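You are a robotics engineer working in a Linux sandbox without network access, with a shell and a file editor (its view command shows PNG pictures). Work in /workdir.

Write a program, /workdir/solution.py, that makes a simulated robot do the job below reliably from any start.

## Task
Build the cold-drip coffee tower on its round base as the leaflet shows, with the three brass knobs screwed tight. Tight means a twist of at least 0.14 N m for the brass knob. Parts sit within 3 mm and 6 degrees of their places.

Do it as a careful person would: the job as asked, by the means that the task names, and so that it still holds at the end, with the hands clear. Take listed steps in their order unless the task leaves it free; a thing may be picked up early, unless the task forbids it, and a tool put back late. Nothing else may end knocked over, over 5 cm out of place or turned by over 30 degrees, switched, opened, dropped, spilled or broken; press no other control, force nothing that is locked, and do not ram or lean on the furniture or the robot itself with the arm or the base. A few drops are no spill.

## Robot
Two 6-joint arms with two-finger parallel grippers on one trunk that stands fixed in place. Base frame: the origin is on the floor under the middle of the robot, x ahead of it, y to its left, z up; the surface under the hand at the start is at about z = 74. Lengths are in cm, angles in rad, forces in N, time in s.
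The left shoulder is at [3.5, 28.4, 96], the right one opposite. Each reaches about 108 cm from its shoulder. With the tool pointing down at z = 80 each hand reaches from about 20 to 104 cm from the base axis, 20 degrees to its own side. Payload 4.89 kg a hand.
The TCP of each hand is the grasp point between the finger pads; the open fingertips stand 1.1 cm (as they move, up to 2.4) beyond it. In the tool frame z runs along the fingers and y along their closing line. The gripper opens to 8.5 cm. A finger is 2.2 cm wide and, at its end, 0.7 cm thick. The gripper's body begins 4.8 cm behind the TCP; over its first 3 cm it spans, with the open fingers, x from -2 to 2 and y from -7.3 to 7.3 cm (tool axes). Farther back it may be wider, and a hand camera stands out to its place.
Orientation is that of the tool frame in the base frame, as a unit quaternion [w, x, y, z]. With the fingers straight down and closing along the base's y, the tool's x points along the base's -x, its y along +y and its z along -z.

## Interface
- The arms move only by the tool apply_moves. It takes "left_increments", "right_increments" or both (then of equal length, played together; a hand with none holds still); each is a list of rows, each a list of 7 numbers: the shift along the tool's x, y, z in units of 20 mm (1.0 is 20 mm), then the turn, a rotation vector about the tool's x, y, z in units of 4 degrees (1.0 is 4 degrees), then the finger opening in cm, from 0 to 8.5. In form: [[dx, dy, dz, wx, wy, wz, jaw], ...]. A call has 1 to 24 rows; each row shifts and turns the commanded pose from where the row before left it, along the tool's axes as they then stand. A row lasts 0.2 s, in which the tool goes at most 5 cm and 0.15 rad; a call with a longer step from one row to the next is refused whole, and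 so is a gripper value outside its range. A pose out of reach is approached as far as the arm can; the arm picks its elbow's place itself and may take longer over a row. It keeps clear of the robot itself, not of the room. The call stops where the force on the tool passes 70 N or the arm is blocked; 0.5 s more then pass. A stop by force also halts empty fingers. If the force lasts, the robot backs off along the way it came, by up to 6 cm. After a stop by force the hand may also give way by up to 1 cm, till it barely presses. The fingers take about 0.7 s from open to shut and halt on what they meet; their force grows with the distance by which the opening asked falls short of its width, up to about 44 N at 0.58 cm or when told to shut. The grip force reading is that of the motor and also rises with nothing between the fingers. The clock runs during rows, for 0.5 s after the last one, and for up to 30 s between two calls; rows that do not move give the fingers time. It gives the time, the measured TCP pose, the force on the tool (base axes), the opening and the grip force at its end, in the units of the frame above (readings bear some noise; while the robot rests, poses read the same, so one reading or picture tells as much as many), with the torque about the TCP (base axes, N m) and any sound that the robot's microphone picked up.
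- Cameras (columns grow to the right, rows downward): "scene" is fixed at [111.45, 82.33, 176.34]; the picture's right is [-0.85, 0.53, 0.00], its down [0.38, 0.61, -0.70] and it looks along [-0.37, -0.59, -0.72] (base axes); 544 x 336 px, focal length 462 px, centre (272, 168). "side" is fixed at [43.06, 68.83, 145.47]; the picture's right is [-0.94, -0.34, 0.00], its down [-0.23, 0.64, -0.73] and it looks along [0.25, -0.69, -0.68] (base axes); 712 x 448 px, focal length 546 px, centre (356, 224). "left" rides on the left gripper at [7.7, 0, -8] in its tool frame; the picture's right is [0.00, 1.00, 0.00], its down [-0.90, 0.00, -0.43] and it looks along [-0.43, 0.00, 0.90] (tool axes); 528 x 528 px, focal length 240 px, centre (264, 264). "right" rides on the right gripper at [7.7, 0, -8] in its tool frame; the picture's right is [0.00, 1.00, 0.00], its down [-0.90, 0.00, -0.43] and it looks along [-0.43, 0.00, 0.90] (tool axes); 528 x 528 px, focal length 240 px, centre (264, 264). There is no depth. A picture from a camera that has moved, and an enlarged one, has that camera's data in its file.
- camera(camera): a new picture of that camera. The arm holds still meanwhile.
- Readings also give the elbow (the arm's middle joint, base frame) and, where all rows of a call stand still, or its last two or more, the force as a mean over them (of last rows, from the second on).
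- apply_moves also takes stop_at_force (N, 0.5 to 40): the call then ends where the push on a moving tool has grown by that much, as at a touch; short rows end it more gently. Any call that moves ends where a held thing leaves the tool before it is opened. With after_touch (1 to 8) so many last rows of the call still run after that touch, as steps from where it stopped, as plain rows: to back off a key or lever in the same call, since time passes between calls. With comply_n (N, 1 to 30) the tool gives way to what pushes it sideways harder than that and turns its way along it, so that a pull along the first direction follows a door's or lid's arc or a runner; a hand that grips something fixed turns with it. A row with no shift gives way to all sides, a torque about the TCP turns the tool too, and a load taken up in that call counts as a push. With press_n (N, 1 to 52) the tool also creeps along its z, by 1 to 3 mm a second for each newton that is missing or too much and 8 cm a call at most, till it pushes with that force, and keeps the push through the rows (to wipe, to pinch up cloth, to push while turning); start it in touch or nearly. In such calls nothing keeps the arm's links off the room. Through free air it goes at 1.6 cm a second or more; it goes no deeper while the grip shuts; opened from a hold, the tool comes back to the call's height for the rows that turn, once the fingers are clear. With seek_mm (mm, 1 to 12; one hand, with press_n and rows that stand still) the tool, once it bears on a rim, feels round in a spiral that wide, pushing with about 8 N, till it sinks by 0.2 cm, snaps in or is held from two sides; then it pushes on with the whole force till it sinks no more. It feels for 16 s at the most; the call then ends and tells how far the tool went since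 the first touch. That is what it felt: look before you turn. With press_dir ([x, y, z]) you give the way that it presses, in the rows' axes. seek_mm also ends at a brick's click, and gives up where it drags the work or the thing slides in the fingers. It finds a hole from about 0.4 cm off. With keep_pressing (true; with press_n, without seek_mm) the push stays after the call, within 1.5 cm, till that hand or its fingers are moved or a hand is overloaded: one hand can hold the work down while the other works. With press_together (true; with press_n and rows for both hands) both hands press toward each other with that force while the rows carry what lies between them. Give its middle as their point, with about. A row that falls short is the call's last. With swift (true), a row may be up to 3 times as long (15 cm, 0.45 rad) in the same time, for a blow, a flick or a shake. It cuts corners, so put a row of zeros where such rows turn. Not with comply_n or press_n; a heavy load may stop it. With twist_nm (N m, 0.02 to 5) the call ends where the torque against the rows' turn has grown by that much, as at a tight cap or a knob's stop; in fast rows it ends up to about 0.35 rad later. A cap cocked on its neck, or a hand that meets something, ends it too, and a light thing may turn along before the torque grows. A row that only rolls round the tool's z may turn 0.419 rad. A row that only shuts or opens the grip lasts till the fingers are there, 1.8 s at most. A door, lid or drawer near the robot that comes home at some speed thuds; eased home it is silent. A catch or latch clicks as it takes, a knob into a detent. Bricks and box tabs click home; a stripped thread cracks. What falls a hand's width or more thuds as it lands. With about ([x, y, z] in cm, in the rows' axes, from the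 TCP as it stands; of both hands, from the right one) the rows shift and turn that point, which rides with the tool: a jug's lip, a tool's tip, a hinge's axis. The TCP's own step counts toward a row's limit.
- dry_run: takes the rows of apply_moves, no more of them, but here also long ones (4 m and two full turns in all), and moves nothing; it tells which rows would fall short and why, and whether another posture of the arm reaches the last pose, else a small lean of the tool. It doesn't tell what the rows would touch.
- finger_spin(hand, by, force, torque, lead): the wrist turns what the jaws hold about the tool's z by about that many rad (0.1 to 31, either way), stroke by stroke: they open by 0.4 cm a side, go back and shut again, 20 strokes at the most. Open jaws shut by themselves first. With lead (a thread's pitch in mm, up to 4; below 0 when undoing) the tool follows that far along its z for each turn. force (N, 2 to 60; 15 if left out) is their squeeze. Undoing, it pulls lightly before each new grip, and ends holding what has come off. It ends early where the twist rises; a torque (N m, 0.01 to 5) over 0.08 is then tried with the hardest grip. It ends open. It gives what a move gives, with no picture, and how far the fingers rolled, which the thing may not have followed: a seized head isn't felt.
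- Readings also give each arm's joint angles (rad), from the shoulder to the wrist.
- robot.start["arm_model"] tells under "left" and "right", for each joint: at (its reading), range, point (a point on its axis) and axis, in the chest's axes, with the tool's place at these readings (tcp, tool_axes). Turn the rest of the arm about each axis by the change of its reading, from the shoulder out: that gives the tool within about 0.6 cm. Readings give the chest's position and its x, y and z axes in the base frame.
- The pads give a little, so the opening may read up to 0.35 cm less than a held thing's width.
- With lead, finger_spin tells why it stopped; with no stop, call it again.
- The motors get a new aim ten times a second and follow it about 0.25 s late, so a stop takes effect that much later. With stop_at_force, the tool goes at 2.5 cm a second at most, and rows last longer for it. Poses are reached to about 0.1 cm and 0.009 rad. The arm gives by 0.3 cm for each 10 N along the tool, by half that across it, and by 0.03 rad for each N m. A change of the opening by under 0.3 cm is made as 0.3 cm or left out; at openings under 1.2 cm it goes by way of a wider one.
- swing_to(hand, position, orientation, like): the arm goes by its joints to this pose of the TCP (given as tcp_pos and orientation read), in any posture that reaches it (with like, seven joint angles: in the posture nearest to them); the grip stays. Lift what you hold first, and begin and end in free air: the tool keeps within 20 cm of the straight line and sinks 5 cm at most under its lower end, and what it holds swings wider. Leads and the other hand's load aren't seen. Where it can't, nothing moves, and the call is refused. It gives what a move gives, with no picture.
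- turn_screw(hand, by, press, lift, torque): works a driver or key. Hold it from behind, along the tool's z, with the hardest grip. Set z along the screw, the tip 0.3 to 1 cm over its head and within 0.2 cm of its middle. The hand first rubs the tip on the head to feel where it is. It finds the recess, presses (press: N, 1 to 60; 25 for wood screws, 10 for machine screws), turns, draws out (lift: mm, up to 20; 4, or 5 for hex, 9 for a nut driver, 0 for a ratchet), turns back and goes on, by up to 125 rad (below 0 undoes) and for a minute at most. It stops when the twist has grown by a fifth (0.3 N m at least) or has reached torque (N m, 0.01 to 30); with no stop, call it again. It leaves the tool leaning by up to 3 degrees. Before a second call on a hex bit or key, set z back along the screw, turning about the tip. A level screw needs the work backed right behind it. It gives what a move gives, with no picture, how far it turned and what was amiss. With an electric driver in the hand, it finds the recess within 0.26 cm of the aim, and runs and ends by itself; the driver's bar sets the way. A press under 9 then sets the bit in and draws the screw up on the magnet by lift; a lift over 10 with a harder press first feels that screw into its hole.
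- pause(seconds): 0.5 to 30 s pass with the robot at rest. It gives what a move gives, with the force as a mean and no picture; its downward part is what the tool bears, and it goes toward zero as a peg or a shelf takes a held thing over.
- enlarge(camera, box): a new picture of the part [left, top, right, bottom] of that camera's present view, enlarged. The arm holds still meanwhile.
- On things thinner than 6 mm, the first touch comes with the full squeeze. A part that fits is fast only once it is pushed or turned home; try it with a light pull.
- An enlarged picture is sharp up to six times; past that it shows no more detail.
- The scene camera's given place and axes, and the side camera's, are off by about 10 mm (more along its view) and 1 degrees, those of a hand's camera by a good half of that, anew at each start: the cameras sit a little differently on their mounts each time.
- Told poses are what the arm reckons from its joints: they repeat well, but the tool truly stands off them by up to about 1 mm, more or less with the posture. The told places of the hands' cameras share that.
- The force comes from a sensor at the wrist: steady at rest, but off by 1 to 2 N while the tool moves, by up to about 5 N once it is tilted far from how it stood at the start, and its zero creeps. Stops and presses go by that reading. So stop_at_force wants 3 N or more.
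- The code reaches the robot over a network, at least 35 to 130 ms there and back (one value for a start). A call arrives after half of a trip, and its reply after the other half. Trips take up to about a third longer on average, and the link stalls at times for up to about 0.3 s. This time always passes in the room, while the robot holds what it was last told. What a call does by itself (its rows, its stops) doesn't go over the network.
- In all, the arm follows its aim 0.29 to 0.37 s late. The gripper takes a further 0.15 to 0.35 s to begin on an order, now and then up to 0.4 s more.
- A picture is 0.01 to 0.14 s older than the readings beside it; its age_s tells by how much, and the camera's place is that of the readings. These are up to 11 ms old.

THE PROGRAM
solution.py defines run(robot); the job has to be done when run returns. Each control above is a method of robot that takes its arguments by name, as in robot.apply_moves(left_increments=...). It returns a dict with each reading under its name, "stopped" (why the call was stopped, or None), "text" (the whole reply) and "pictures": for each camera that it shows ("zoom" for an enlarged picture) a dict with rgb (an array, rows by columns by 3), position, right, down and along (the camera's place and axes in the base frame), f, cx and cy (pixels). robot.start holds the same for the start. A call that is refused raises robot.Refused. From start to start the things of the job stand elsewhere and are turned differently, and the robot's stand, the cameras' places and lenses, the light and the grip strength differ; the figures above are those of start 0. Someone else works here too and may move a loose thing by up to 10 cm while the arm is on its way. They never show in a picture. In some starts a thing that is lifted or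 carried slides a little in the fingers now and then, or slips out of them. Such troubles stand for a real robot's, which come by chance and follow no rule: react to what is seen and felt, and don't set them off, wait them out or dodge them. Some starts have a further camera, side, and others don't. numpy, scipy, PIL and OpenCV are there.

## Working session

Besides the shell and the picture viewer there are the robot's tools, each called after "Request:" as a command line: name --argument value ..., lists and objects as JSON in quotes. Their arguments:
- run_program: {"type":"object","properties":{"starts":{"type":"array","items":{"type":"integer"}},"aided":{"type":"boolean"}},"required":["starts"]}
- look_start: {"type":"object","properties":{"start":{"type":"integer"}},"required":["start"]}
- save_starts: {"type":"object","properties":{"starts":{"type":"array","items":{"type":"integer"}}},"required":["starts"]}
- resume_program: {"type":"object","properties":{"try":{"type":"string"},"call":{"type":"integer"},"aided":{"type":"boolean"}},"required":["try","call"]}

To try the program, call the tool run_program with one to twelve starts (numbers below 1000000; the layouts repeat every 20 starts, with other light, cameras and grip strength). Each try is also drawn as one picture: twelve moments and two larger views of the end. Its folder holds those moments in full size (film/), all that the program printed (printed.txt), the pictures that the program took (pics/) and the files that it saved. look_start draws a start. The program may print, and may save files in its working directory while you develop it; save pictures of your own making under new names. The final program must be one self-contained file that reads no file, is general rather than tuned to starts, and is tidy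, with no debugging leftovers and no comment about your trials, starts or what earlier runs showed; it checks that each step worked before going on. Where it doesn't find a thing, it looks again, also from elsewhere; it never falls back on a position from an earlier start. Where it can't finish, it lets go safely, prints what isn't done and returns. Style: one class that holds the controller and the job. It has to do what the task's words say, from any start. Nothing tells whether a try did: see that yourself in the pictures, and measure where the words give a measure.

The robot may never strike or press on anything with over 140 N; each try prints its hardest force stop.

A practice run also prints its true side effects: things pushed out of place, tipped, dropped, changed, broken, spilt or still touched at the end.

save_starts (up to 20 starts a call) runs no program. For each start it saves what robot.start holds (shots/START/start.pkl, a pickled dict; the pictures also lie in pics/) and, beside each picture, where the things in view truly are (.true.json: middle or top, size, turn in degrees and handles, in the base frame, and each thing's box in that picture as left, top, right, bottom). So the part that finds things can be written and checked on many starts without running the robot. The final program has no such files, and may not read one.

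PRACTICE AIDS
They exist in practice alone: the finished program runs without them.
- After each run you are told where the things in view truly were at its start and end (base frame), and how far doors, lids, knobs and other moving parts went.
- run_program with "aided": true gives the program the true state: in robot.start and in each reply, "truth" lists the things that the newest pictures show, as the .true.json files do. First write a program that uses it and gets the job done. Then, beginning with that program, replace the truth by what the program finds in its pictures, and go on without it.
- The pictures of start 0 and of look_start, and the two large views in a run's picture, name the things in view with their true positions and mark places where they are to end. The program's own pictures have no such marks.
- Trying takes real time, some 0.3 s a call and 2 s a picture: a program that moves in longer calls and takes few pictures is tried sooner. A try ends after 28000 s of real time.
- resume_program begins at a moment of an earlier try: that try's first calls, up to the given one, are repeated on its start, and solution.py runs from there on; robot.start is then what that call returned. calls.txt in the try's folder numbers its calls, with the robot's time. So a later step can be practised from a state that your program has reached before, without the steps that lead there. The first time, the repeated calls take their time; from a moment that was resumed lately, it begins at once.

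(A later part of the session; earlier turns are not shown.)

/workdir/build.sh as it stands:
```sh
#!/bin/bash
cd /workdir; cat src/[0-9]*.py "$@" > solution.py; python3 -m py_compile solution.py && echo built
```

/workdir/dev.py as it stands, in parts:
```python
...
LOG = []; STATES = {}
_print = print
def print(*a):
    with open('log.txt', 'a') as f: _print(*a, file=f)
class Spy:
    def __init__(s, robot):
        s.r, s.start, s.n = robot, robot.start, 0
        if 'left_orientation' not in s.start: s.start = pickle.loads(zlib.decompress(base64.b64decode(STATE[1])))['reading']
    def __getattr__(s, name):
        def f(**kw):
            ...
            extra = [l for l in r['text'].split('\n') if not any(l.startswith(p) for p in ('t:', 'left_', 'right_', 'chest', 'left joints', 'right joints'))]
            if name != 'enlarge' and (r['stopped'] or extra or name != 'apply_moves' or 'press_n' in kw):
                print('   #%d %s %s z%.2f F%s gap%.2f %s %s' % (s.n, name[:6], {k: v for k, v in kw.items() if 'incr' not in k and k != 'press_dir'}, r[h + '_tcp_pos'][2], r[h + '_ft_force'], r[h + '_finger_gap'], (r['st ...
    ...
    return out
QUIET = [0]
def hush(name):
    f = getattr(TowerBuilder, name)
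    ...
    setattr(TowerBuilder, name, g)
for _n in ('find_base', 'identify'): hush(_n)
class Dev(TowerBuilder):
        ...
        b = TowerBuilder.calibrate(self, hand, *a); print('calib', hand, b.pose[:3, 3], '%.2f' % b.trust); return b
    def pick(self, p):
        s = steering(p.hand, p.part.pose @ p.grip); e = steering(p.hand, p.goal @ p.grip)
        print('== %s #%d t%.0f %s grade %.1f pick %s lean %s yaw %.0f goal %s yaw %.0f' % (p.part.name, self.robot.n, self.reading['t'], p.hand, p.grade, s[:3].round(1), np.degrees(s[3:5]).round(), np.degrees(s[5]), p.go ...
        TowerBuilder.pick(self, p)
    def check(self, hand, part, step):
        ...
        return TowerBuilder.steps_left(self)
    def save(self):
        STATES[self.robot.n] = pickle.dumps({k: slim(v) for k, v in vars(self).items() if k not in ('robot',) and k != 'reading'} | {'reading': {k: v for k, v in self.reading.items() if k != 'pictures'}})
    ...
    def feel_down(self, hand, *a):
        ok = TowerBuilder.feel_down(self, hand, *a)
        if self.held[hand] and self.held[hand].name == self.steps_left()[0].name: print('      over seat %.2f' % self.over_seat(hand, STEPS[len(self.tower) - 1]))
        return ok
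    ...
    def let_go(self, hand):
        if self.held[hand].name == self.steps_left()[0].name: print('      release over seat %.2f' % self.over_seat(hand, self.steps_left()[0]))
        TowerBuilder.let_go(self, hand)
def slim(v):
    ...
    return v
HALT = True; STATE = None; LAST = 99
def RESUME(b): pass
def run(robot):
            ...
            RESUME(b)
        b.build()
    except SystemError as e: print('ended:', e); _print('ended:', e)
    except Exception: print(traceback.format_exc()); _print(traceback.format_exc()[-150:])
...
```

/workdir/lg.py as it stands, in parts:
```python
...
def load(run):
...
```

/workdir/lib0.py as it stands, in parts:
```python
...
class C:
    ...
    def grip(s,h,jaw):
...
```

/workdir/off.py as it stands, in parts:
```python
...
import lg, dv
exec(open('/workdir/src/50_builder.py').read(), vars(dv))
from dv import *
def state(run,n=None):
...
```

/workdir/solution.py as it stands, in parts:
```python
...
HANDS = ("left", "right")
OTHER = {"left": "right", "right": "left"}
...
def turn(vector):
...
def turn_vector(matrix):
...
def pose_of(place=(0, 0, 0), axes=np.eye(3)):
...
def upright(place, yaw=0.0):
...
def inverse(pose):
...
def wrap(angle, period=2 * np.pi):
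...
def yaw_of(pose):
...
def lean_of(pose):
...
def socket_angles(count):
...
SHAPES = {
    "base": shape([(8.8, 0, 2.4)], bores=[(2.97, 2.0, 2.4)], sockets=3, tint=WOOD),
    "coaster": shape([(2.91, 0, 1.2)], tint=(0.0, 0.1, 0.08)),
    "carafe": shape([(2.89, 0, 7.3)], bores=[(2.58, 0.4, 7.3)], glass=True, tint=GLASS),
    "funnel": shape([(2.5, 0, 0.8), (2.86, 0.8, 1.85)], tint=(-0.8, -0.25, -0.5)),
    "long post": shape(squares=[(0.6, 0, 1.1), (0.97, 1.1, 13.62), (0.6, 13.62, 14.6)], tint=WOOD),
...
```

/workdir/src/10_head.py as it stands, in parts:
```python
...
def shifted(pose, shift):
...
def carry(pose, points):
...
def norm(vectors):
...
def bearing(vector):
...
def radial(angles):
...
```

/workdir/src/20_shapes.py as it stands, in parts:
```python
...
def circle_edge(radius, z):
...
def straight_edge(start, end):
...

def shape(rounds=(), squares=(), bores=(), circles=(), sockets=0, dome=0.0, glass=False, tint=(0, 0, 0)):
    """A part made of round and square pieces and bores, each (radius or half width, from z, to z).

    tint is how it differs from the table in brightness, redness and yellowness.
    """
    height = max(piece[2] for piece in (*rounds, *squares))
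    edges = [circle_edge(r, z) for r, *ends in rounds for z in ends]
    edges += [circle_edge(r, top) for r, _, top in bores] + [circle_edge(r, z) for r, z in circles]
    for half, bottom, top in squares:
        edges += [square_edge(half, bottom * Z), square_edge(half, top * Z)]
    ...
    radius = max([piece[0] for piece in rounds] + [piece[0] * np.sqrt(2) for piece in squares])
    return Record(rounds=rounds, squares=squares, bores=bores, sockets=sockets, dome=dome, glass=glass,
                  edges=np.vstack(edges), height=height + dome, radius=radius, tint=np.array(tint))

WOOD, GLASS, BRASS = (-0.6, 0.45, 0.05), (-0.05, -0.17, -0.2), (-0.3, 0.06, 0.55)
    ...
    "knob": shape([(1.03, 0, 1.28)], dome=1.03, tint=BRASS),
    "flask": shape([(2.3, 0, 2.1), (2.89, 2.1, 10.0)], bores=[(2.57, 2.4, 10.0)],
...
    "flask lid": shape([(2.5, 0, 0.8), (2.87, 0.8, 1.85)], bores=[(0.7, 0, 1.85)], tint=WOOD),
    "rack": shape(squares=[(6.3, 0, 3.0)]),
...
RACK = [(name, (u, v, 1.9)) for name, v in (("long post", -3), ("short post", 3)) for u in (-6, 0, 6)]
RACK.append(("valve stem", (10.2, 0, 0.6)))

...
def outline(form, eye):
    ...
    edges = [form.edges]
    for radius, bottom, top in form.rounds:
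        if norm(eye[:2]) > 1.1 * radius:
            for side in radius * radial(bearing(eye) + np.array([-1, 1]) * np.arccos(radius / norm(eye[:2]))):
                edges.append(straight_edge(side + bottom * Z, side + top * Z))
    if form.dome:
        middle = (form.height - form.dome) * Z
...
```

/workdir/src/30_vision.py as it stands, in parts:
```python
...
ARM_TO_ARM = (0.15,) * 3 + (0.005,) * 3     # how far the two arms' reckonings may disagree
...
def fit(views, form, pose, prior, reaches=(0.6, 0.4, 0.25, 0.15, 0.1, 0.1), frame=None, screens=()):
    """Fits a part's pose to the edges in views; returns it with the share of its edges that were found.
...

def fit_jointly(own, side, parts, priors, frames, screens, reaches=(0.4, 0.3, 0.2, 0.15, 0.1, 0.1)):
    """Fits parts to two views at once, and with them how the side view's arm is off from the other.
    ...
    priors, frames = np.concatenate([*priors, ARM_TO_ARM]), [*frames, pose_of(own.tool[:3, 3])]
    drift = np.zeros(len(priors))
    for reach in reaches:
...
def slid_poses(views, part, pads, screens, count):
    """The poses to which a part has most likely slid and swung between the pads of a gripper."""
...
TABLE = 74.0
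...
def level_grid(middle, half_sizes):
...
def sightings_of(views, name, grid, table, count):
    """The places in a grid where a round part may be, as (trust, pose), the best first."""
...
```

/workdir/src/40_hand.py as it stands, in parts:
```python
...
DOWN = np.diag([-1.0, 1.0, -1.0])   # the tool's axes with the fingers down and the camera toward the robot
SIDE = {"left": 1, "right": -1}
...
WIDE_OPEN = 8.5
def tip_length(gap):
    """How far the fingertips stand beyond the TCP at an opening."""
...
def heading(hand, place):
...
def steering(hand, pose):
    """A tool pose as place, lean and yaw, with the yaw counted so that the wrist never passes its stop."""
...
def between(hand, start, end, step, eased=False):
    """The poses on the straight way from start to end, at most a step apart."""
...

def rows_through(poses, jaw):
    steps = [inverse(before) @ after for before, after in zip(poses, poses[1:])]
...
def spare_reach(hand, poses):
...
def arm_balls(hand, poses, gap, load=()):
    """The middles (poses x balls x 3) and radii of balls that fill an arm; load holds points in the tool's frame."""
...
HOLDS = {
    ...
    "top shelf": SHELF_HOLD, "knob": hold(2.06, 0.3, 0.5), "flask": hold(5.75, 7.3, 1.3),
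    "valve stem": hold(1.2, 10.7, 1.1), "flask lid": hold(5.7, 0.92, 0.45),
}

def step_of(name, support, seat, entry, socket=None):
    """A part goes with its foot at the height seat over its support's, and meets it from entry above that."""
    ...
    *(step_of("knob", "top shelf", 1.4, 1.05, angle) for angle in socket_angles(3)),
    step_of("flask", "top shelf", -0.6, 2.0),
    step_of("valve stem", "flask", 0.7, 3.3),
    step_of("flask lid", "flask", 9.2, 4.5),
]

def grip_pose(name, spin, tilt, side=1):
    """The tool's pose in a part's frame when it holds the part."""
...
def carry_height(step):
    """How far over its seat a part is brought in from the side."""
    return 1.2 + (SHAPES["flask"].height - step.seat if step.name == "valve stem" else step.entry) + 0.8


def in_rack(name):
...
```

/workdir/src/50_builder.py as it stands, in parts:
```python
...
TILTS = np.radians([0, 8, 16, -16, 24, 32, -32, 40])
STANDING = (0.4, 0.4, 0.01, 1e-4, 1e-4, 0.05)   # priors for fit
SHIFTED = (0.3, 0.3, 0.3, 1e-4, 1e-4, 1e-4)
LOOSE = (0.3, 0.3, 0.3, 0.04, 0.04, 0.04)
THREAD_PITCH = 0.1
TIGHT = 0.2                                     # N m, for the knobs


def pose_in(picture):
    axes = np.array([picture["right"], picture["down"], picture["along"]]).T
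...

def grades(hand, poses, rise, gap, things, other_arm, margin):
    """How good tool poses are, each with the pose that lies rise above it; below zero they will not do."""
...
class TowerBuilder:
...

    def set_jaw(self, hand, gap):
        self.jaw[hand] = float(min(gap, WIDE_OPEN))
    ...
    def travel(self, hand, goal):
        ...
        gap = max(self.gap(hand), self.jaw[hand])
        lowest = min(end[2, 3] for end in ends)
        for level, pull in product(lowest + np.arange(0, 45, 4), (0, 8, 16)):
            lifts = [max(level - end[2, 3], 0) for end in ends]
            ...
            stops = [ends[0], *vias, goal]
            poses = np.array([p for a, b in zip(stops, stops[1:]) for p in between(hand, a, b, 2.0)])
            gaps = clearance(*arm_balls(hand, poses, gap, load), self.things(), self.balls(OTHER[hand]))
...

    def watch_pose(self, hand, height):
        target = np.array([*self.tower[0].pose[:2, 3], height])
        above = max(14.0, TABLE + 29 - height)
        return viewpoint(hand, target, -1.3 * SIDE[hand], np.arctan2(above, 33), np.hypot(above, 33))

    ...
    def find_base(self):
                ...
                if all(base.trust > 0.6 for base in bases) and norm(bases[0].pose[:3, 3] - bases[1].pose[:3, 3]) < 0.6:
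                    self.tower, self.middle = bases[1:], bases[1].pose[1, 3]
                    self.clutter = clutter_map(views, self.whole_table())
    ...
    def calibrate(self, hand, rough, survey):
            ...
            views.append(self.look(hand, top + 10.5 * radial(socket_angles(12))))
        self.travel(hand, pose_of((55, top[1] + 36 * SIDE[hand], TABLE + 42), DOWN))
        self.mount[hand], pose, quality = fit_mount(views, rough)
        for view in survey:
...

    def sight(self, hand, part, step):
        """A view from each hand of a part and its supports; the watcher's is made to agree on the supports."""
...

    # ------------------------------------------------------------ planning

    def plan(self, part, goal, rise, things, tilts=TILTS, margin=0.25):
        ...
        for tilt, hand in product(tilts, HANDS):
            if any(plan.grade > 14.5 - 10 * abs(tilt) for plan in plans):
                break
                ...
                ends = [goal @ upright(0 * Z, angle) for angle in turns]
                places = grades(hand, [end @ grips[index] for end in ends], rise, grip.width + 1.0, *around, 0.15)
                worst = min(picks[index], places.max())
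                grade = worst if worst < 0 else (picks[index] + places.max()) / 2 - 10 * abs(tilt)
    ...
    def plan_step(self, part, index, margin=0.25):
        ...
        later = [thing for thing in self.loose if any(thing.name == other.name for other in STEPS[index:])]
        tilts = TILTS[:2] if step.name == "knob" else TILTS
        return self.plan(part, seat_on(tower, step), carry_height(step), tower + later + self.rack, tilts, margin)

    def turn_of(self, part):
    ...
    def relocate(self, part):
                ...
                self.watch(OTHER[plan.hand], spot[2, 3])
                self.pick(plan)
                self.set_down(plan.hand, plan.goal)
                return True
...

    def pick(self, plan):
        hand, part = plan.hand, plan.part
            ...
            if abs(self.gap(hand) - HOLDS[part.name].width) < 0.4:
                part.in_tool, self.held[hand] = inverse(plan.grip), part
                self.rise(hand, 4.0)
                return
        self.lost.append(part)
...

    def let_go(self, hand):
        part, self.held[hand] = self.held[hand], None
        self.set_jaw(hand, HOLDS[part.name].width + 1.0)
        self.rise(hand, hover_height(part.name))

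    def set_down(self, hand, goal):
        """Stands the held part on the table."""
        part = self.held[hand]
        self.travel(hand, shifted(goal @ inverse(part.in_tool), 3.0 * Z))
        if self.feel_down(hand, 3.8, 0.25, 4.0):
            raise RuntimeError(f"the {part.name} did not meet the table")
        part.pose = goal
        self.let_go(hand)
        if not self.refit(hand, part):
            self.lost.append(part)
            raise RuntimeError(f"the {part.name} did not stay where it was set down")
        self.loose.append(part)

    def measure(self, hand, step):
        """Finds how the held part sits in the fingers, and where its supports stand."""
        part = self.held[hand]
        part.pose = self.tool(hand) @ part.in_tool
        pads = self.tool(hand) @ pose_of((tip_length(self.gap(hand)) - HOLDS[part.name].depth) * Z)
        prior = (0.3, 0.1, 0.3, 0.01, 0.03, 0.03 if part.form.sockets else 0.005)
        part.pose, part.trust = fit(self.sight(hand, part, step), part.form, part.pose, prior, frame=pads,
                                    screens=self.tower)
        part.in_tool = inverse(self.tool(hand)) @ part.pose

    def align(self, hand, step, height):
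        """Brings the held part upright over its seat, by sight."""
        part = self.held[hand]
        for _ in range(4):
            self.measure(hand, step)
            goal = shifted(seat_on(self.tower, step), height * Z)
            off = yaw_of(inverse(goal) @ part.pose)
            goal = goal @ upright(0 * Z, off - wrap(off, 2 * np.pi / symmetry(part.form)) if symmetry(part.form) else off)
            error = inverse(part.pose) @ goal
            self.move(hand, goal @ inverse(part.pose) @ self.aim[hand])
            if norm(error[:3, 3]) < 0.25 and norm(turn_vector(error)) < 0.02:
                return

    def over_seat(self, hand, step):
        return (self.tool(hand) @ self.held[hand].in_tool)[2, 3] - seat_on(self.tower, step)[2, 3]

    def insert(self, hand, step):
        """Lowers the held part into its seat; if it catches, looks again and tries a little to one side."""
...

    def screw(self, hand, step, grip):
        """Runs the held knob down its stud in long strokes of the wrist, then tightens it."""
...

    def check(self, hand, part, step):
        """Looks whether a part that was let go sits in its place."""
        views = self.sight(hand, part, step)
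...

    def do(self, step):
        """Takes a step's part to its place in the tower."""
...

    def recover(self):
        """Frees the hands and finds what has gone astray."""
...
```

View /workdir/v/a.png

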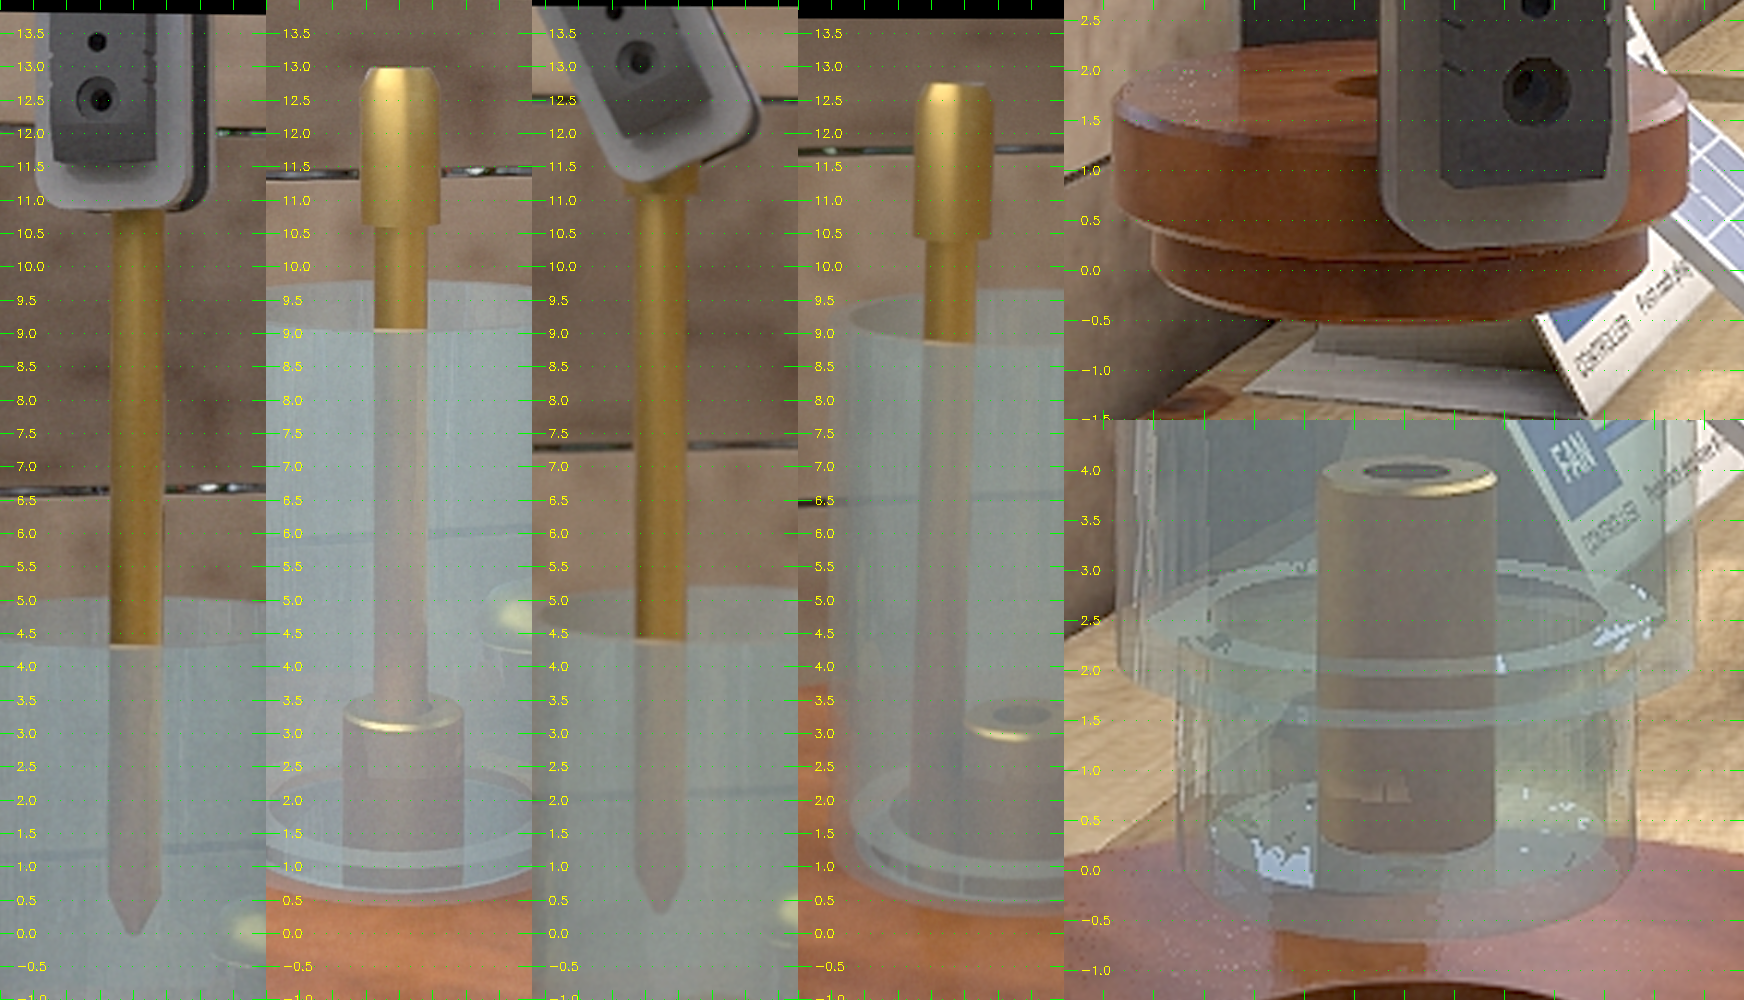

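```bash
cd /workdir && python3 - <<'E'
s=open('src/20_shapes.py').read()
s=s.replace('''def shape(rounds=(), squares=(), bores=(), circles=(), sockets=0, dome=0.0, glass=False, tint=(0, 0, 0)):
    """A part made of round and square pieces and bores, each (radius or half width, from z, to z).

    tint is how it differs from the table in brightness, redness and yellowness.
    """
    height = max(piece[2] for piece in (*rounds, *squares))
    edges = [circle_edge(r, z) for r, *ends in rounds for z in ends]
    edges += [circle_edge(r, top) for r, _, top in bores] + [circle_edge(r, z) for r, z in circles]
''','''def shape(rounds=(), squares=(), bores=(), cones=(), sockets=0, dome=0.0, glass=False, tint=(0, 0, 0)):
    """A part made of round and square pieces and bores, each (radius or half width, from z, to z).

    A cone also has its radius at the top. tint is how the part differs from the table in brightness,
    redness and yellowness.
    """
    flanks = [(*piece, piece[0]) for piece in rounds] + list(cones)
    height = max(piece[2] for piece in (*flanks, *squares))
    circles = {circle for low, bottom, top, high in flanks for circle in ((low, bottom), (high, top))}
    edges = [circle_edge(*circle) for circle in sorted(circles)] + [circle_edge(r, top) for r, _, top in bores]
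''')
s=s.replace('''    return Record(rounds=rounds, squares=squares, bores=bores, sockets=sockets, dome=dome, glass=glass,
                  edges=np.vstack(edges), height=height + dome, radius=radius, tint=np.array(tint))''','''    return Record(rounds=rounds, squares=squares, bores=bores, flanks=flanks, sockets=sockets, dome=dome,
                  glass=glass, edges=np.vstack(edges), height=height + dome, radius=radius, tint=np.array(tint))''')
s=s.replace('''    for radius, bottom, top in form.rounds:
        if norm(eye[:2]) > 1.1 * radius:
            for side in radius * radial(bearing(eye) + np.array([-1, 1]) * np.arccos(radius / norm(eye[:2]))):
                edges.append(straight_edge(side + bottom * Z, side + top * Z))
''','''    for low, bottom, top, high in form.flanks:
        if norm(eye[:2]) > 1.1 * low:
            for side in radial(bearing(eye) + np.array([-1, 1]) * np.arccos(low / norm(eye[:2]))):
                edges.append(straight_edge(low * side + bottom * Z, high * side + top * Z))
''')
s=s.replace('''    "flask": shape([(2.3, 0, 2.1), (2.89, 2.1, 10.0)], bores=[(2.57, 2.4, 10.0)],
                   circles=[(0.89, 3.97), (0.44, 3.97)], glass=True, tint=GLASS),
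    "valve stem": shape([(0.38, 0.3, 10.5), (0.58, 10.5, 13.0)], tint=BRASS),
    "flask lid": shape([(2.5, 0, 0.8), (2.87, 0.8, 1.85)], bores=[(0.7, 0, 1.85)], tint=WOOD),''','''    "flask": shape([(2.29, 0, 2.15), (2.89, 2.15, 10.0)], bores=[(2.57, 2.4, 10.0), (0.44, 0.4, 3.97)],
                   cones=[(0.89, 0.4, 3.92, 0.89)], glass=True, tint=GLASS),
    "valve stem": shape([(0.39, 0.6, 10.8), (0.59, 10.8, 12.7)], cones=[(0.1, 0, 0.6, 0.39), (0.59, 12.7, 13.2, 0.42)],
                        tint=BRASS),
    "flask lid": shape([(2.49, 0, 0.8), (2.87, 0.8, 1.85)], bores=[(0.69, 0, 1.85)], tint=WOOD),''')
s=s.replace("(10.2, 0, 0.6)","(10.2, 0, 0.7)")
open('src/20_shapes.py','w').write(s)
s=open('src/40_hand.py').read()
s=s.replace('"valve stem": hold(1.2, 10.7, 1.1)','"valve stem": hold(1.2, 10.9, 1.1)')
s=s.replace('''    step_of("flask", "top shelf", -0.6, 2.0),
    step_of("valve stem", "flask", 0.7, 3.3),
    step_of("flask lid", "flask", 9.2, 4.5),''','''    step_of("flask", "top shelf", -0.75, 2.15),
    step_of("valve stem", "flask", 0.4, 3.6),
    step_of("flask lid", "flask", 9.2, 4.4),''')
open('src/40_hand.py','w').write(s)
E
python3 j2.py 015_start288:676,683,652 015_start293:540,544 | cut -c1-110
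cat > /tmp/a.py <<'E'
import sys; sys.path.insert(0,'/workdir')
from off import *
for run in ('015_start290','015_start292','015_start294'):
    b,L=state(run); hand='left'; part=b.held[hand]; step=b.steps_left()[0]
    l=[x for x in open(f'runs/{run}/log.txt') if x.startswith('==')][-1]; print(l)
    ends=b.aim[hand]; load=carry(part.in_tool,part.form.edges[::9,:3])
    m,r=arm_balls(hand,ends,2.0,load)
    print(b.jaw,ends[:3,3],[(t.name,round(clearance(m,r,[t],b.balls('right'))[0],1)) for t in b.things() if clearance(m,r,[t],b.balls('right'))[0]<3])
    for dz in (2,4,8,12,16,20): print(dz,spare_reach(hand,shifted(ends,dz*Z)),clearance(*arm_balls(hand,shifted(ends,dz*Z),2.0,load),b.things(),b.balls('right')),end=';')
    print()
E
python3 /tmp/a.py
```

```text
015_start288 676 valve stem 1.8s
     [-0. -0. -0.] -0.0 -> [0.4 0.3 1.2] [-0.  -0.2  0. ] q0.49 (0.60 0.24)
     [ 3.  0. -1.] 1.0 -> [ 2.6  0.1 -2. ] [-0.  1.  0.] q0.64 (0.54 0.84)
     [-1. -0.  0.] 3.1 -> [ 0.   0.1 -0.8] [-0.   2.6  0. ] q0.55 (0.48 0.74)
     [12. -0. 14.] -0.5 -> [11.6  0.1 14.1] [ 0.  -0.1 -0. ] q0.51 (0.49 0.56)
015_start288 683 valve stem 2.5s
     [ 0. -0.  0.] -0.0 -> [-0.8  0.3  0. ] [-0.   0.2  0. ] q0.51 (0.73 0.25)
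     [ 4. -0. -3.] 1.6 -> [ 4.2  0.4 -3.1] [-0.   1.5  0. ] q0.74 (0.72 0.76)
     [  0.  -0. -11.] 1.6 -> [  0.2   0.  -11.2] [-0.   1.6  0. ] q0.63 (0.64 0.62)
     [ 2. -0. -7.] 2.1 -> [ 2.4  0.  -6.4] [-0.   1.7  0. ] q0.61 (0.63 0.62)
015_start288 652 flask 2.5s
     [ 0.  0. -0.] 0.0 -> [ 1.1 -0.5 -1.2] [-0.   0.1 -0. ] q0.60 (0.58 0.61)
     [ 1.  0. -1.] 0.5 -> [ 1.1 -0.5 -1.2] [-0.   0.1 -0. ] q0.59 (0.58 0.61)
     [ 5.  0. -2.] -3.0 -> [ 2.7 -0.3 -1.6] [ 0.2 -1.4 -0. ] q0.51 (0.53 0.51)
     [-3.  0. -2.] 3.9 -> [-2.1 -0.5 -1.8] [0.  3.1 0. ] q0.44 (0.43 0.45)
015_start293 540 valve stem 2.5s
     [-0. -0.  0.] 0.0 -> [-0.2  0.4  0.9] [-0.   0.3 -0. ] q0.84 (0.87 0.78)
     [ 0.  0. -0.] 0.0 -> [-0.2  0.4  0.9] [-0.   0.3 -0. ] q0.84 (0.87 0.78)
     [-0.  0.  7.] 0.0 -> [-0.1  0.4  6.7] [-0.   0.2 -0. ] q0.70 (0.73 0.62)
     [-4.  0.  1.] 3.1 -> [-3.5  0.5  1.1] [ 0.   2.9 -0. ] q0.68 (0.76 0.54)
015_start293 544 valve stem 2.7s
     [-0.  0. -0.] -0.0 -> [-0.3  0.2 -0.8] [ 0.   0.4 -0. ] q0.83 (0.84 0.83)
     [ 0. -0. -1.] 0.0 -> [-0.3  0.2 -0.8] [ 0.   0.4 -0. ] q0.84 (0.84 0.83)
     [ 0. -0. -7.] 0.0 -> [-0.4  0.1 -6.6] [-0.   0.4 -0. ] q0.77 (0.88 0.65)
     [ 0.  0. 15.] 0.5 -> [-0.2  0.1 14.8] [-0.   0.4 -0. ] q0.66 (0.79 0.54)
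== short post #310 t528 left grade 15.4 pick [50.3 24.6 86.3] lean [0. 0.] yaw -99 goal [ 65.1 -12.4  89.2] yaw -50

{'left': 0.0, 'right': 8.5} [50.32 24.59 90.33] [('valve stem', np.float64(2.8)), ('rack', np.float64(2.7)), ('rack', np.float64(2.7))]
2 [40.5] [2.76];4 [39.46] [3.03];8 [37.2] [3.03];12 [34.71] [4.4];16 [32.01] [8.4];20 [29.15] [37.3];
== short post #303 t499 left grade 15.2 pick [53.9 32.2 86.3] lean [0. 0.] yaw -8 goal [71.3 -9.3 89.2] yaw -63

{'left': 0.0, 'right': 8.5} [53.85 32.13 90.33] [('valve stem', np.float64(2.4)), ('rack', np.float64(2.7)), ('rack', np.float64(2.7))]
2 [39.38] [2.6];4 [38.37] [3.09];8 [36.16] [3.09];12 [33.72] [4.4];16 [31.08] [8.4];20 [28.27] [37.3];
== short post #280 t457 left grade 12.4 pick [50.8 16.4 86.5] lean [  0. -16.] yaw -90 goal [ 70.6 -21.9  89.2] yaw -64

{'left': 0.0, 'right': 8.5} [50.82 16.39 90.54] [('rack', np.float64(2.7)), ('rack', np.float64(2.7))]
2 [40.] [3.91];4 [39.03] [3.91];8 [36.89] [3.91];12 [34.5] [4.62];16 [31.9] [6.75];20 [29.13] [37.41];
```

```bash
cd /workdir && cat > /tmp/a.py <<'E'
import sys; sys.path.insert(0,'/workdir')
from off import *
for run in ('015_start290','015_start292','015_start294'):
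    b,L=state(run); hand='left'; step=b.steps_left()[0]; held=b.held[hand]
    ns=sorted(load(run)[1]); b0,_=state(run,ns[-2]); i=len(b0.tower)-1
    plan=max([b0.plan_step(p,i) for p in b0.loose if p.name==step.name],key=lambda p:p.grade)
    goal=shifted(plan.goal@plan.grip,carry_height(step)*Z)
    ld=carry(held.in_tool,held.form.edges[::9,:3]); ends=(b.aim[hand],goal)
    for level,pull in ((100,0),(110,0),(118,0),(118,8)):
            lifts = [max(level - end[2, 3], 0) for end in ends]
            vias = [shifted(end, lift * Z - pull * radial(heading(hand, end[:3, 3]))) for end, lift in zip(ends, lifts) if lift]
            stops = [ends[0], *vias, goal]
            poses = np.array([p for a, c in zip(stops, stops[1:]) for p in between(hand, a, c, 2.0)])
            m,r=arm_balls(hand, poses, 2.0, ld)
            gaps = clearance(m,r, b.things(), b.balls('right')); k=gaps.argmin()
            far=(np.full((1,1,3),1e3),np.ones(1)*2)
            print(level,pull,'%.1f'%gaps[k],poses[k,:3,3],'arm %.1f'%clearance(m[k:k+1],r,[],b.balls('right'))[0],[(t.name,round(float(clearance(m[k:k+1],r,[t],far)[0]),1)) for t in b.things() if clearance(m[k:k+1],r,[t],far)[0]<1],'end %.1f'%gaps[-1],spare_reach(hand,poses).min().round(1))
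    print(goal[:3,3],b.aim['right'][:3,3])
E
python3 /tmp/a.py
```

```text
100 0 -1.3 [ 62.87  -6.89 102.35] arm 16.0 [('brew cylinder', -0.1), ('basket', -1.3), ('shower disk', -0.3)] end 1.8 5.9
110 0 0.0 [ 61.39  -3.19 110.  ] arm 20.0 [('short post', 0.0)] end 1.8 2.6
118 0 1.8 [ 65.08 -12.45 102.76] arm 11.0 [] end 1.8 -1.5
118 8 0.5 [ 63.12 -10.64 107.84] arm 12.1 [('basket', 0.8), ('shower disk', 0.5)] end 1.8 5.1
[ 65.08 -12.45 102.76] [ 55.22 -28.84 102.34]
100 0 -1.8 [ 69.02  -3.89 102.39] arm 14.8 [('brew cylinder', -0.1), ('basket', -1.8), ('shower disk', -0.2)] end 1.8 3.4
110 0 1.8 [ 71.3   -9.3  102.75] arm 10.4 [] end 1.8 0.2
118 0 1.8 [ 71.3   -9.3  102.75] arm 10.4 [] end 1.8 -3.8
118 8 0.6 [ 69.2   -7.65 107.83] arm 11.6 [('basket', 0.8), ('shower disk', 0.6)] end 1.8 2.9
[ 71.3   -9.3  102.75] [ 62.62 -24.87 102.32]
100 0 -1.9 [ 67.76 -16.4  102.54] arm 16.6 [('brew cylinder', 0.0), ('basket', -1.9), ('shower disk', -0.3)] end 1.8 3.1
110 0 1.8 [ 70.43 -21.57 102.94] arm 12.2 [] end 1.8 0.3
118 0 1.8 [ 70.43 -21.57 102.94] arm 12.2 [] end 1.8 -3.4
118 8 0.6 [ 68.53 -19.7  107.96] arm 13.5 [('basket', 0.7), ('shower disk', 0.6)] end 1.8 3.1
[ 70.43 -21.57 102.94] [ 61.96 -37.31 102.31]
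```

```bash
cd /workdir && python3 - <<'E'
import re
s=open('src/40_hand.py').read()
a=s.index('def step_of('); b=s.index('def grip_pose(')
s=s[:a]+'''def step_of(name, support, seat, catches, socket=None, home=0.25):
    """A part goes with its foot at the height seat over its support's. On its way down it can catch at the
    heights catches over that seat; below the height home it is in."""
    return Record(name=name, support=support, seat=seat, catches=catches, socket=socket, home=home)


STEPS = [
    step_of("coaster", "base", 2.0, [0.4]),
    step_of("carafe", "base", 3.2, [0.1]),
    step_of("funnel", "carafe", 6.5, [0.8]),
    *(step_of("long post", "base", 1.3, [1.1], angle) for angle in socket_angles(3)),
    step_of("middle shelf", "long post", 13.6, [1.1]),
    step_of("brew cylinder", "middle shelf", -2.17, [3.55]),
    step_of("basket", "brew cylinder", 3.0, [5.5]),
    step_of("shower disk", "basket", 5.97, [0.75]),
    *(step_of("short post", "middle shelf", 0.3, [1.1], angle + np.pi / 3) for angle in socket_angles(3)),
    step_of("top shelf", "short post", 10.6, [2.5, 1.0]),
    *(step_of("knob", "top shelf", 1.4, [1.05], angle, home=0.85) for angle in socket_angles(3)),
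    step_of("flask", "top shelf", -0.75, [2.15]),
    step_of("valve stem", "flask", 0.4, [9.6, 3.5]),
    step_of("flask lid", "flask", 9.2, [4.4, 0.8]),
]


'''+s[b:]
s=s.replace('''    return 1.2 + (SHAPES["flask"].height - step.seat if step.name == "valve stem" else step.entry) + 0.8
''','''    return step.catches[0] + 2.0
''')
s=s.replace('''def rows_through(''','''def detours(hand, ends):
    """Stops for a way between two poses: ever higher over them, then ever more aside and leaning as well."""
    lowest, chance = min(end[2, 3] for end in ends), np.random.default_rng(0)
    for stray, level in product(np.linspace(0, 1, 12), lowest + np.arange(0, 45, 3)):
        stops = []
        for end in ends:
            outward, (pull, aside, lean) = radial(heading(hand, end[:3, 3])), stray * chance.random(3)
            across = np.cross(outward, Z)
            shift = max(level - end[2, 3], 0) * Z - 12 * pull * outward + 24 * (aside - stray / 2) * across
            stops += [pose_of(end[:3, 3] + shift, turn(0.5 * lean * across) @ end[:3, :3])] if shift.any() else []
        yield stops


def rows_through(''')
open('src/40_hand.py','w').write(s)

s=open('src/50_builder.py').read()
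def swap(start,end,new):
    global s
    a=s.index(start); b=s.index(end,a); s=s[:a]+new+s[b:]
swap('STANDING = ','THREAD_PITCH','''STANDING = (0.4, 0.4, 0.01, 1e-4, 1e-4, 0.05)   # priors for fit
IN_TOWER = (0.3, 0.3, 0.1, 1e-4, 1e-4, 0.02)
LOOSE = (0.3, 0.3, 0.3, 0.04, 0.04, 0.04)
FIXED = (1e-4,) * 6
AROUND = [0 * Z, 0 * Z, *(radius * radial(angle + 9 * radius)   # where a part that catches is tried
                          for radius, count in ((0.07, 6), (0.14, 8), (0.22, 10)) for angle in socket_angles(count))]
WATCH_YAW = {"left": -1.3, "right": 1.3}
''')
s=s.replace("viewpoint(hand, target, -1.3 * SIDE[hand], np.arctan2","viewpoint(hand, target, WATCH_YAW[hand], np.arctan2")
swap('        lowest = min(end[2, 3] for end in ends)\n','            poses = np.array([p for a, b','''        for vias in detours(hand, ends):
            stops = [ends[0], *vias, goal]
''')
s=s.replace('''    def set_jaw(self''','''    def steer(self, hand, goal):
        """Brings the held part to a pose, and makes up for what the arm then misses it by."""
        in_tool = self.held[hand].in_tool
        self.move(hand, goal @ inverse(in_tool))
        for _ in range(3):
            miss = (goal - self.tool(hand) @ in_tool)[:3, 3]
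            if norm(miss[:2]) > 0.035:
                self.play(hand, [self.aim[hand], shifted(self.aim[hand], 0.8 * miss)])

    def set_jaw(self''')
swap('    def sight(self','    # ------------------------------------------------------------ planning','''    def find_tower(self):
        """Finds the base again, with all that stands on it."""
        base, views = self.tower[0], []
        for hand in HANDS:
            self.watch(hand, TABLE + 12)
            views.append(self.look(hand, ball_round(base.pose[:3, 3], 18)))
        for trust, pose in sightings_of(views, "base", level_grid(base.pose[:2, 3], (12, 12)), TABLE, 2)[:1]:
            if trust > SURE:
                yaw = yaw_of(base.pose) + wrap(yaw_of(pose) - yaw_of(base.pose), 2 * np.pi / 3)
                move = upright([*pose[:2, 3], TABLE], yaw) @ inverse(base.pose)
                for part in self.tower:
                    part.pose = move @ part.pose

    def sight(self, hand, part, step):
        """Views of a part and its supports from both hands, made to agree on the supports."""
        supports = [thing for thing in self.tower if thing.name == step.support]
        views = [self.look_at(h, [part, *supports], 1.2) for h in (hand, OTHER[hand])]
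        fit_jointly(*views, [standing(support) for support in supports], [*self.tower, part])
        if np.mean([support.trust for support in supports]) < SURE:
            raise RuntimeError(f"the {step.support} is not where it stood")
        return views, supports

    def measure(self, hand, step, widely):
        """Finds how the held part sits in the fingers, and where its supports stand."""
        part, tool = self.held[hand], self.tool(hand)
        part.pose = tool @ part.in_tool
        views, supports = self.sight(hand, part, step)
        pads = tool @ pose_of((tip_length(self.gap(hand)) - HOLDS[part.name].depth) * Z)
        prior = (0.3, 0.06, 0.3, 0.02, 0.03, 0.03) if part.form.sockets else (0.3, 0.06, 0.3, 0.005, 0.03, 0.005)
        if widely:
            poses = [fit(views, part.form, pose, prior, (0.25, 0.15, 0.1), pads, self.tower)[0]
                     for pose in (part.pose, *slid_poses(views, part, pads, self.tower, 3))]
            merits = [np.prod([fit([view], part.form, pose, FIXED, (0.1,), pads, self.tower)[1] for view in views])
                      for pose in poses]
            part.pose = poses[np.argmax(merits) if max(merits) > 1.1 * merits[0] else 0]
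        fit_jointly(*views, [(part, prior, pads), *map(standing, supports)], [*self.tower, part], (0.2, 0.15, 0.1, 0.1))
        part.in_tool = inverse(tool) @ part.pose

    def check(self, hand, part, step):
        """Looks at a part that was let go; returns how it is off its seat."""
        views, supports = self.sight(hand, part, step)
        middle = pose_of(carry(part.pose, part.form.height / 2 * Z))
        fit_jointly(*views, [(part, LOOSE, middle), *map(standing, supports)], [*self.tower, part])
        return inverse(seat_on(self.tower, step)) @ part.pose

''')
s=s.replace('''def grades(hand''','''def standing(part):
    """A part of the tower with its prior and that prior's frame, for a joint fit."""
    return part, IN_TOWER, part.pose


def grades(hand''')
s=s.replace("if any(plan.grade > 14.5 - 10 * abs(tilt) for plan in plans):","if any(plan.grade > 15.7 - 10 * abs(tilt) for plan in plans):")
s=s.replace('''                places = grades(hand, [end @ grips[index] for end in ends], rise, grip.width + 1.0, *around, 0.15)
''','''                tools = np.array([end @ grips[index] for end in ends])
                places = grades(hand, tools, rise, grip.width + 1.0, *around, 0.15)
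                places += (places > 0) * 2.5 * np.abs(tools[:, :3, 1] @ radial(WATCH_YAW[OTHER[hand]]))
''')
s=s.replace('''        tilts = TILTS[:2] if step.name == "knob" else TILTS
        return self.plan(part, seat_on(tower, step), carry_height(step), tower + later + self.rack, tilts, margin)
''','''        for tilts in (TILTS[:1], TILTS[1:2]) if step.name == "knob" else (TILTS,):
            plan = self.plan(part, seat_on(tower, step), carry_height(step), tower + later + self.rack, tilts, margin)
            if plan.grade >= 0:
                break
        return plan
''')
s=s.replace('''                part.in_tool, self.held[hand] = inverse(plan.grip), part
                self.rise(hand, 4.0)
''','''                part.in_tool, part.origin, self.held[hand] = inverse(plan.grip), part.pose, part
                self.rise(hand, lift)
''').replace("def pick(self, plan):","def pick(self, plan, lift=4.0):")
swap('    def set_down(self','    def screw(self','''    def set_down(self, hand, goal):
        """Stands the held part on the table or in the rack."""
        part = self.held[hand]
        self.travel(hand, shifted(goal @ inverse(part.in_tool), 3.5 * Z))
        for offset in AROUND[1:]:
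            self.steer(hand, shifted(goal, offset + 3.0 * Z))
            self.feel_down(hand, 3.8, 0.2, 4.0)
            if not in_rack(part.name) or (self.tool(hand) @ part.in_tool - goal)[2, 3] < 0.6:
                break
        part.pose = goal
        self.let_go(hand)
        if not self.refit(hand, part):
            self.lost.append(part)
            raise RuntimeError(f"the {part.name} did not stay where it was set down")
        self.loose.append(part)

    def over(self, hand, step, height):
        """The pose upright over its seat that is nearest to the held part's."""
        part, goal = self.held[hand], shifted(seat_on(self.tower, step), height * Z)
        off = yaw_of(inverse(goal) @ self.tool(hand) @ part.in_tool)
        return goal @ upright(0 * Z, off - wrap(off, 2 * np.pi / symmetry(part.form)) if symmetry(part.form) else off)

    def over_seat(self, hand, step):
        return (self.tool(hand) @ self.held[hand].in_tool - seat_on(self.tower, step))[2, 3]

    def align(self, hand, step, height, widely):
        """Brings the held part upright over its seat, by sight."""
        for _ in range(4):
            self.measure(hand, step, widely)
            goal = self.over(hand, step, height)
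            error, widely = inverse(self.held[hand].pose) @ goal, False
            if norm(error[:3, 3]) < 0.4 and norm(turn_vector(error)) < 0.02:
                return
            self.move(hand, goal @ inverse(self.held[hand].in_tool))

    def enter(self, hand, step, level):
        """Eases the held part past a level at which it can catch; if it does, tries round about."""
        for count, offset in enumerate(AROUND):
            if count == 0 or count % 7 == 1:
                self.align(hand, step, level + 0.7, widely=count > 0 or level == step.catches[0])
            self.steer(hand, shifted(self.over(hand, step, level + 0.3), offset))
            if self.feel_down(hand, 0.9, 0.06, 5.0) or self.over_seat(hand, step) < step.home:
                return
            self.rise(hand, 0.5)
        raise RuntimeError(f"the {step.name} would not enter its seat")

    def insert(self, hand, step):
        """Lowers the held part into its seat, and pushes it home if it sticks."""
        for level in step.catches:
            if self.over_seat(hand, step) > level + 0.9 and level != step.catches[0]:
                self.feel_down(hand, self.over_seat(hand, step) - level - 0.7, 0.3, 5.0)
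            self.enter(hand, step, level)
        if self.over_seat(hand, step) > step.home - 0.1:
            self.feel_down(hand, self.over_seat(hand, step) + 0.4, 0.15, 5.0)
        for force, height in ((12.0, step.home - 0.1), (25.0, step.home)):
            if self.over_seat(hand, step) > height:
                self.press(hand, force)
        if self.over_seat(hand, step) > step.home:
            raise RuntimeError(f"the {step.name} would not go home")

''')
swap('    def check(self, hand, part, step):\n        """Looks whether','    def do(self','')
s=s[:s.index('        self.pick(plan)\n        self.travel(hand, above)')]+'''        in_tower = norm(part.pose[:2, 3] - self.tower[0].pose[:2, 3]) < SHAPES["base"].radius
        self.pick(plan, carry_height(step) if in_tower else 4.0)
        self.travel(hand, above)
        self.insert(hand, step)
        part.pose = seat_on(self.tower, step)
        if step.name == "knob":
            self.screw(hand, step, plan.grip)
        self.let_go(hand, part)
        error = self.check(hand, part, step)
        if part.trust < SURE:
            self.lost.append(part)
            raise RuntimeError(f"the {part.name} is not in its place")
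        if norm(error[:3, 3]) > 0.3 or lean_of(error) > 0.07:
            self.loose.append(part)
            raise RuntimeError(f"the {part.name} does not sit right")
        part.pose = upright(part.pose[:3, 3], yaw_of(part.pose))
        self.tower.append(part)

    # ------------------------------------------------------------ the whole

    def free_hands(self):
        """Puts what a hand holds back where it came from, and lifts the hands clear."""
        for hand, part in self.held.items():
            if part:
                if norm(self.tool(hand)[:2, 3] - self.tower[0].pose[:2, 3]) < SHAPES["base"].radius:
                    step = self.steps_left()[0]
                    self.rise(hand, max(carry_height(step) - self.over_seat(hand, step), 0.5))
                self.set_down(hand, part.origin)
            elif self.jaw[hand] < WIDE_OPEN:
                self.set_jaw(hand, max(self.gap(hand) + 1.0, 3.0))
                self.rise(hand, 5.0)

    def take_stock(self):
        """Frees the hands, and finds the tower and what has gone astray."""
        self.free_hands()
        self.find_tower()
        for part in self.lost[-1:]:
            if part.name in self.missing():
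                self.look_near(part.pose[:3, 3], 13 + part.form.radius)

    def build(self, views):
        troubles, settled = [], views is None
        while self.steps_left():
            try:
                if not settled:
                    if troubles:
                        self.take_stock()
                    self.find_parts(None if troubles else views)
                    self.make_room()
                    settled = True
                self.do(self.steps_left()[0])
            except RuntimeError as trouble:
                troubles, settled = [*troubles, len(self.tower)], False
                if troubles.count(len(self.tower)) > 4:
                    raise
                print(f"Looking again: {trouble}.")

    def run(self):
        for stage in (lambda: self.build(self.find_base()), self.free_hands, self.rest):
            try:
                stage()
            except (RuntimeError, self.robot.Refused) as trouble:
                print(f"Stopped: {trouble}.")
        names = [step.name for step in self.steps_left()]
        print(f"Not built in: {', '.join(names)}." if names else "The tower is built and its knobs are tight.")


def run(robot):
    TowerBuilder(robot).run()
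'''
s=s.replace('''    def let_go(self, hand):
        part, self.held[hand] = self.held[hand], None
''','''    def let_go(self, hand, part):
        self.held[hand] = None
''').replace("        self.let_go(hand)\n","        self.let_go(hand, part)\n")
s=s.replace('''        self.travel(hand, pose_of((55, top[1] + 36 * SIDE[hand], TABLE + 42), DOWN))
''','''        self.middle = top[1]
        self.rest([hand])
''')
s=s.replace('''    def watch_pose(self''','''    def rest(self, hands=HANDS):
        """Takes empty hands well away from the tower, each to its own side."""
        for hand in hands:
            if not self.held[hand]:
                self.travel(hand, pose_of((55, self.middle + 36 * SIDE[hand], TABLE + 42), DOWN))

    def watch_pose(self''')
s=s.replace("self.tower, self.middle = bases[1:], bases[1].pose[1, 3]","self.tower = bases[1:]")
open('src/50_builder.py','w').write(s)

s=open('src/30_vision.py').read()
swap('def fit_jointly','    drift = np.zeros(len(priors))','''def fit_jointly(own, side, unknowns, screens, reaches=(0.4, 0.3, 0.2, 0.15, 0.1)):
    """Fits parts to two views at once, and with them how far the side view's arm is off from the other.

    Each unknown is a part, a prior and the frame of that prior. The parts' poses and trusts are updated.
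    """
    parts, priors, frames = zip(*unknowns)
    priors, frames = np.concatenate([*priors, ARM_TO_ARM]), [*frames, pose_of(own.tool[:3, 3])]
''')
open('src/30_vision.py','w').write(s)

s=open('dev.py').read()
s=s.replace("s.r, s.start, s.n = robot, robot.start, 0","s.r, s.start, s.n, s.Refused = robot, robot.start, 0, robot.Refused")
s=s.replace("if name != 'enlarge' and","if name not in ('enlarge', 'camera') and")
s=s.replace("QUIET = [0]\n",'''_fj = fit_jointly
def fit_jointly(own, side, unknowns, screens, *a):
    before = [u[0].pose for u in unknowns]; s0 = side.pose
    _fj(own, side, unknowns, screens, *a)
    for (p, prior, frame), b in zip(unknowns, before):
        LOG.append(('fit', [dict((x, y) for x, y in vars(v).items() if x != 'image') for v in (own, side)], p.name, b, (p.pose, p.trust), prior, a, frame, [(t.name, t.pose) for t in screens if t is not p]))
    p = unknowns[0][0]
    print('      joint %s [%d, %d] q%.2f d%s r%s' % (p.name, own.n, side.n, p.trust, (p.pose - before[0])[:3, 3] * 10, np.degrees(turn_vector(p.pose @ inverse(before[0]))).round(1)), ' '.join('%.2f' % u[0].trust for u in unknowns[1:]))
QUIET = [0]
''')
s=s.replace("for _n in ('find_base', 'identify'): hush(_n)","for _n in ('find_base', 'identify', 'measure', 'find_tower'): hush(_n)")
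s=s.replace("def pick(self, p):","def pick(self, p, *a):").replace("TowerBuilder.pick(self, p)","TowerBuilder.pick(self, p, *a)")
swap("    def recover(self):","    def save(self)",'''    def take_stock(self):
        self.save(); print('STOCK at', self.robot.n, LASTSAID[0])
        for c in ('scene',): self.robot.camera(camera=c)
        if any(w in LASTSAID[0] for w in HALT):
            for c in ('left', 'right'): self.robot.camera(camera=c)
            raise SystemError('halt ' + LASTSAID[0])
        TowerBuilder.take_stock(self)
    def measure(self, hand, step, widely):
        p = self.held[hand]; before = p.in_tool
        TowerBuilder.measure(self, hand, step, widely)
        d = p.in_tool @ inverse(before); c = (tip_length(self.gap(hand)) - HOLDS[p.name].depth) * Z
        shift, r = (carry(d, c) - c) * 10, np.degrees(turn_vector(d))
        print('    %s hand %s q%.2f mm%s r%s' % ('SLID' if norm(shift) > 2.5 or norm(r) > 2 else '    ', p.name, p.trust, shift.round(1), r.round(1)))
    def find_tower(self):
        b = self.tower[0].pose; TowerBuilder.find_tower(self); print('tower moved', (self.tower[0].pose - b)[:3, 3])
''')
s=s.replace("    def let_go(self, hand):\n        if self.held[hand].name","    def let_go(self, hand, part):\n        if self.held[hand] and part.name").replace("TowerBuilder.let_go(self, hand)","TowerBuilder.let_go(self, hand, part)")
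s=s.replace("        if self.held[hand] and self.held[hand].name == self.steps_left()[0].name: print('      over seat %.2f' % self.over_seat(hand, STEPS[len(self.tower) - 1]))","        if self.held[hand] and self.held[hand].name == self.steps_left()[0].name: print('      over seat %.2f' % self.over_seat(hand, STEPS[len(self.tower) - 1]), 'CAUGHT ' + self.held[hand].name if not ok and self.over_seat(hand, STEPS[len(self.tower) - 1]) > STEPS[len(self.tower) - 1].home else '')")
s=s.replace("def print(*a):\n","LASTSAID = ['']\ndef print(*a):\n    if str(a[0]).startswith(('Looking', 'Stopped', 'Not built', 'The tower')): LASTSAID[0] = a[0]\n")
s=s.replace("HALT = True;","HALT = ('slipped',);")
s=s.replace("        b.build()\n","        if STATE: b.find_base = lambda: None\n        b.run()\n")
open('dev.py','w').write(s)
E
./build.sh dev.py && python3 -m pyflakes solution.py 2>/dev/null | head; cat > /tmp/a.py <<'E'
import sys; sys.path.insert(0,'/workdir')
from off import *
for run in ('015_start290','015_start292','015_start294'):
    b,L=state(run); hand='left'; step=b.steps_left()[0]; held=b.held[hand]
    ns=sorted(load(run)[1]); b0,_=state(run,ns[-2]); i=len(b0.tower)-1
    t=time.time(); plan=max([b0.plan_step(p,i) for p in b0.loose if p.name==step.name],key=lambda p:p.grade); print(plan.hand,plan.grade,np.degrees(steering(plan.hand,plan.goal@plan.grip)[3:]),time.time()-t)
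    goal=shifted(plan.goal@plan.grip,carry_height(step)*Z)
    b.move=lambda h,*st: print([steering(h,x).round(1) for x in st])
    t=time.time()
    if plan.hand=='left': b.travel('left',goal); print(time.time()-t)
E
python3 /tmp/a.py
```

```text
built
left 16.42871315044078 [  0.    -0.   -49.77] 0.019958019256591797
[array([ 45.8,  26.6, 117.3,   0.2,  -0. ,  -1.7]), array([ 60.1, -14.8, 117.3,   0. ,  -0.1,  -0.9]), array([ 65.1, -12.4, 102.8,   0. ,  -0. ,  -0.9])]
0.7442629337310791
left 16.010074329625283 [  0.   -0.  -63.3] 0.018785476684570312
[array([ 43.8,  27. , 123.3,  -0. ,  -0.2,  -0.1]), array([ 65.8, -10.3, 123.3,   0.1,  -0.3,  -1.1]), array([ 71.3,  -9.3, 102.7,   0. ,  -0. ,  -1.1])]
1.1407759189605713
left 13.255158545658567 [  0.   -16.   -64.42] 0.18091392517089844
[array([ 39.7,  14.6, 123.5,   0.2,  -0.4,  -1.6]), array([ 64.9, -21.9, 123.5,   0.1,  -0.6,  -1.1]), array([ 70.4, -21.6, 102.9,   0. ,  -0.3,  -1.1])]
1.134772777557373
```

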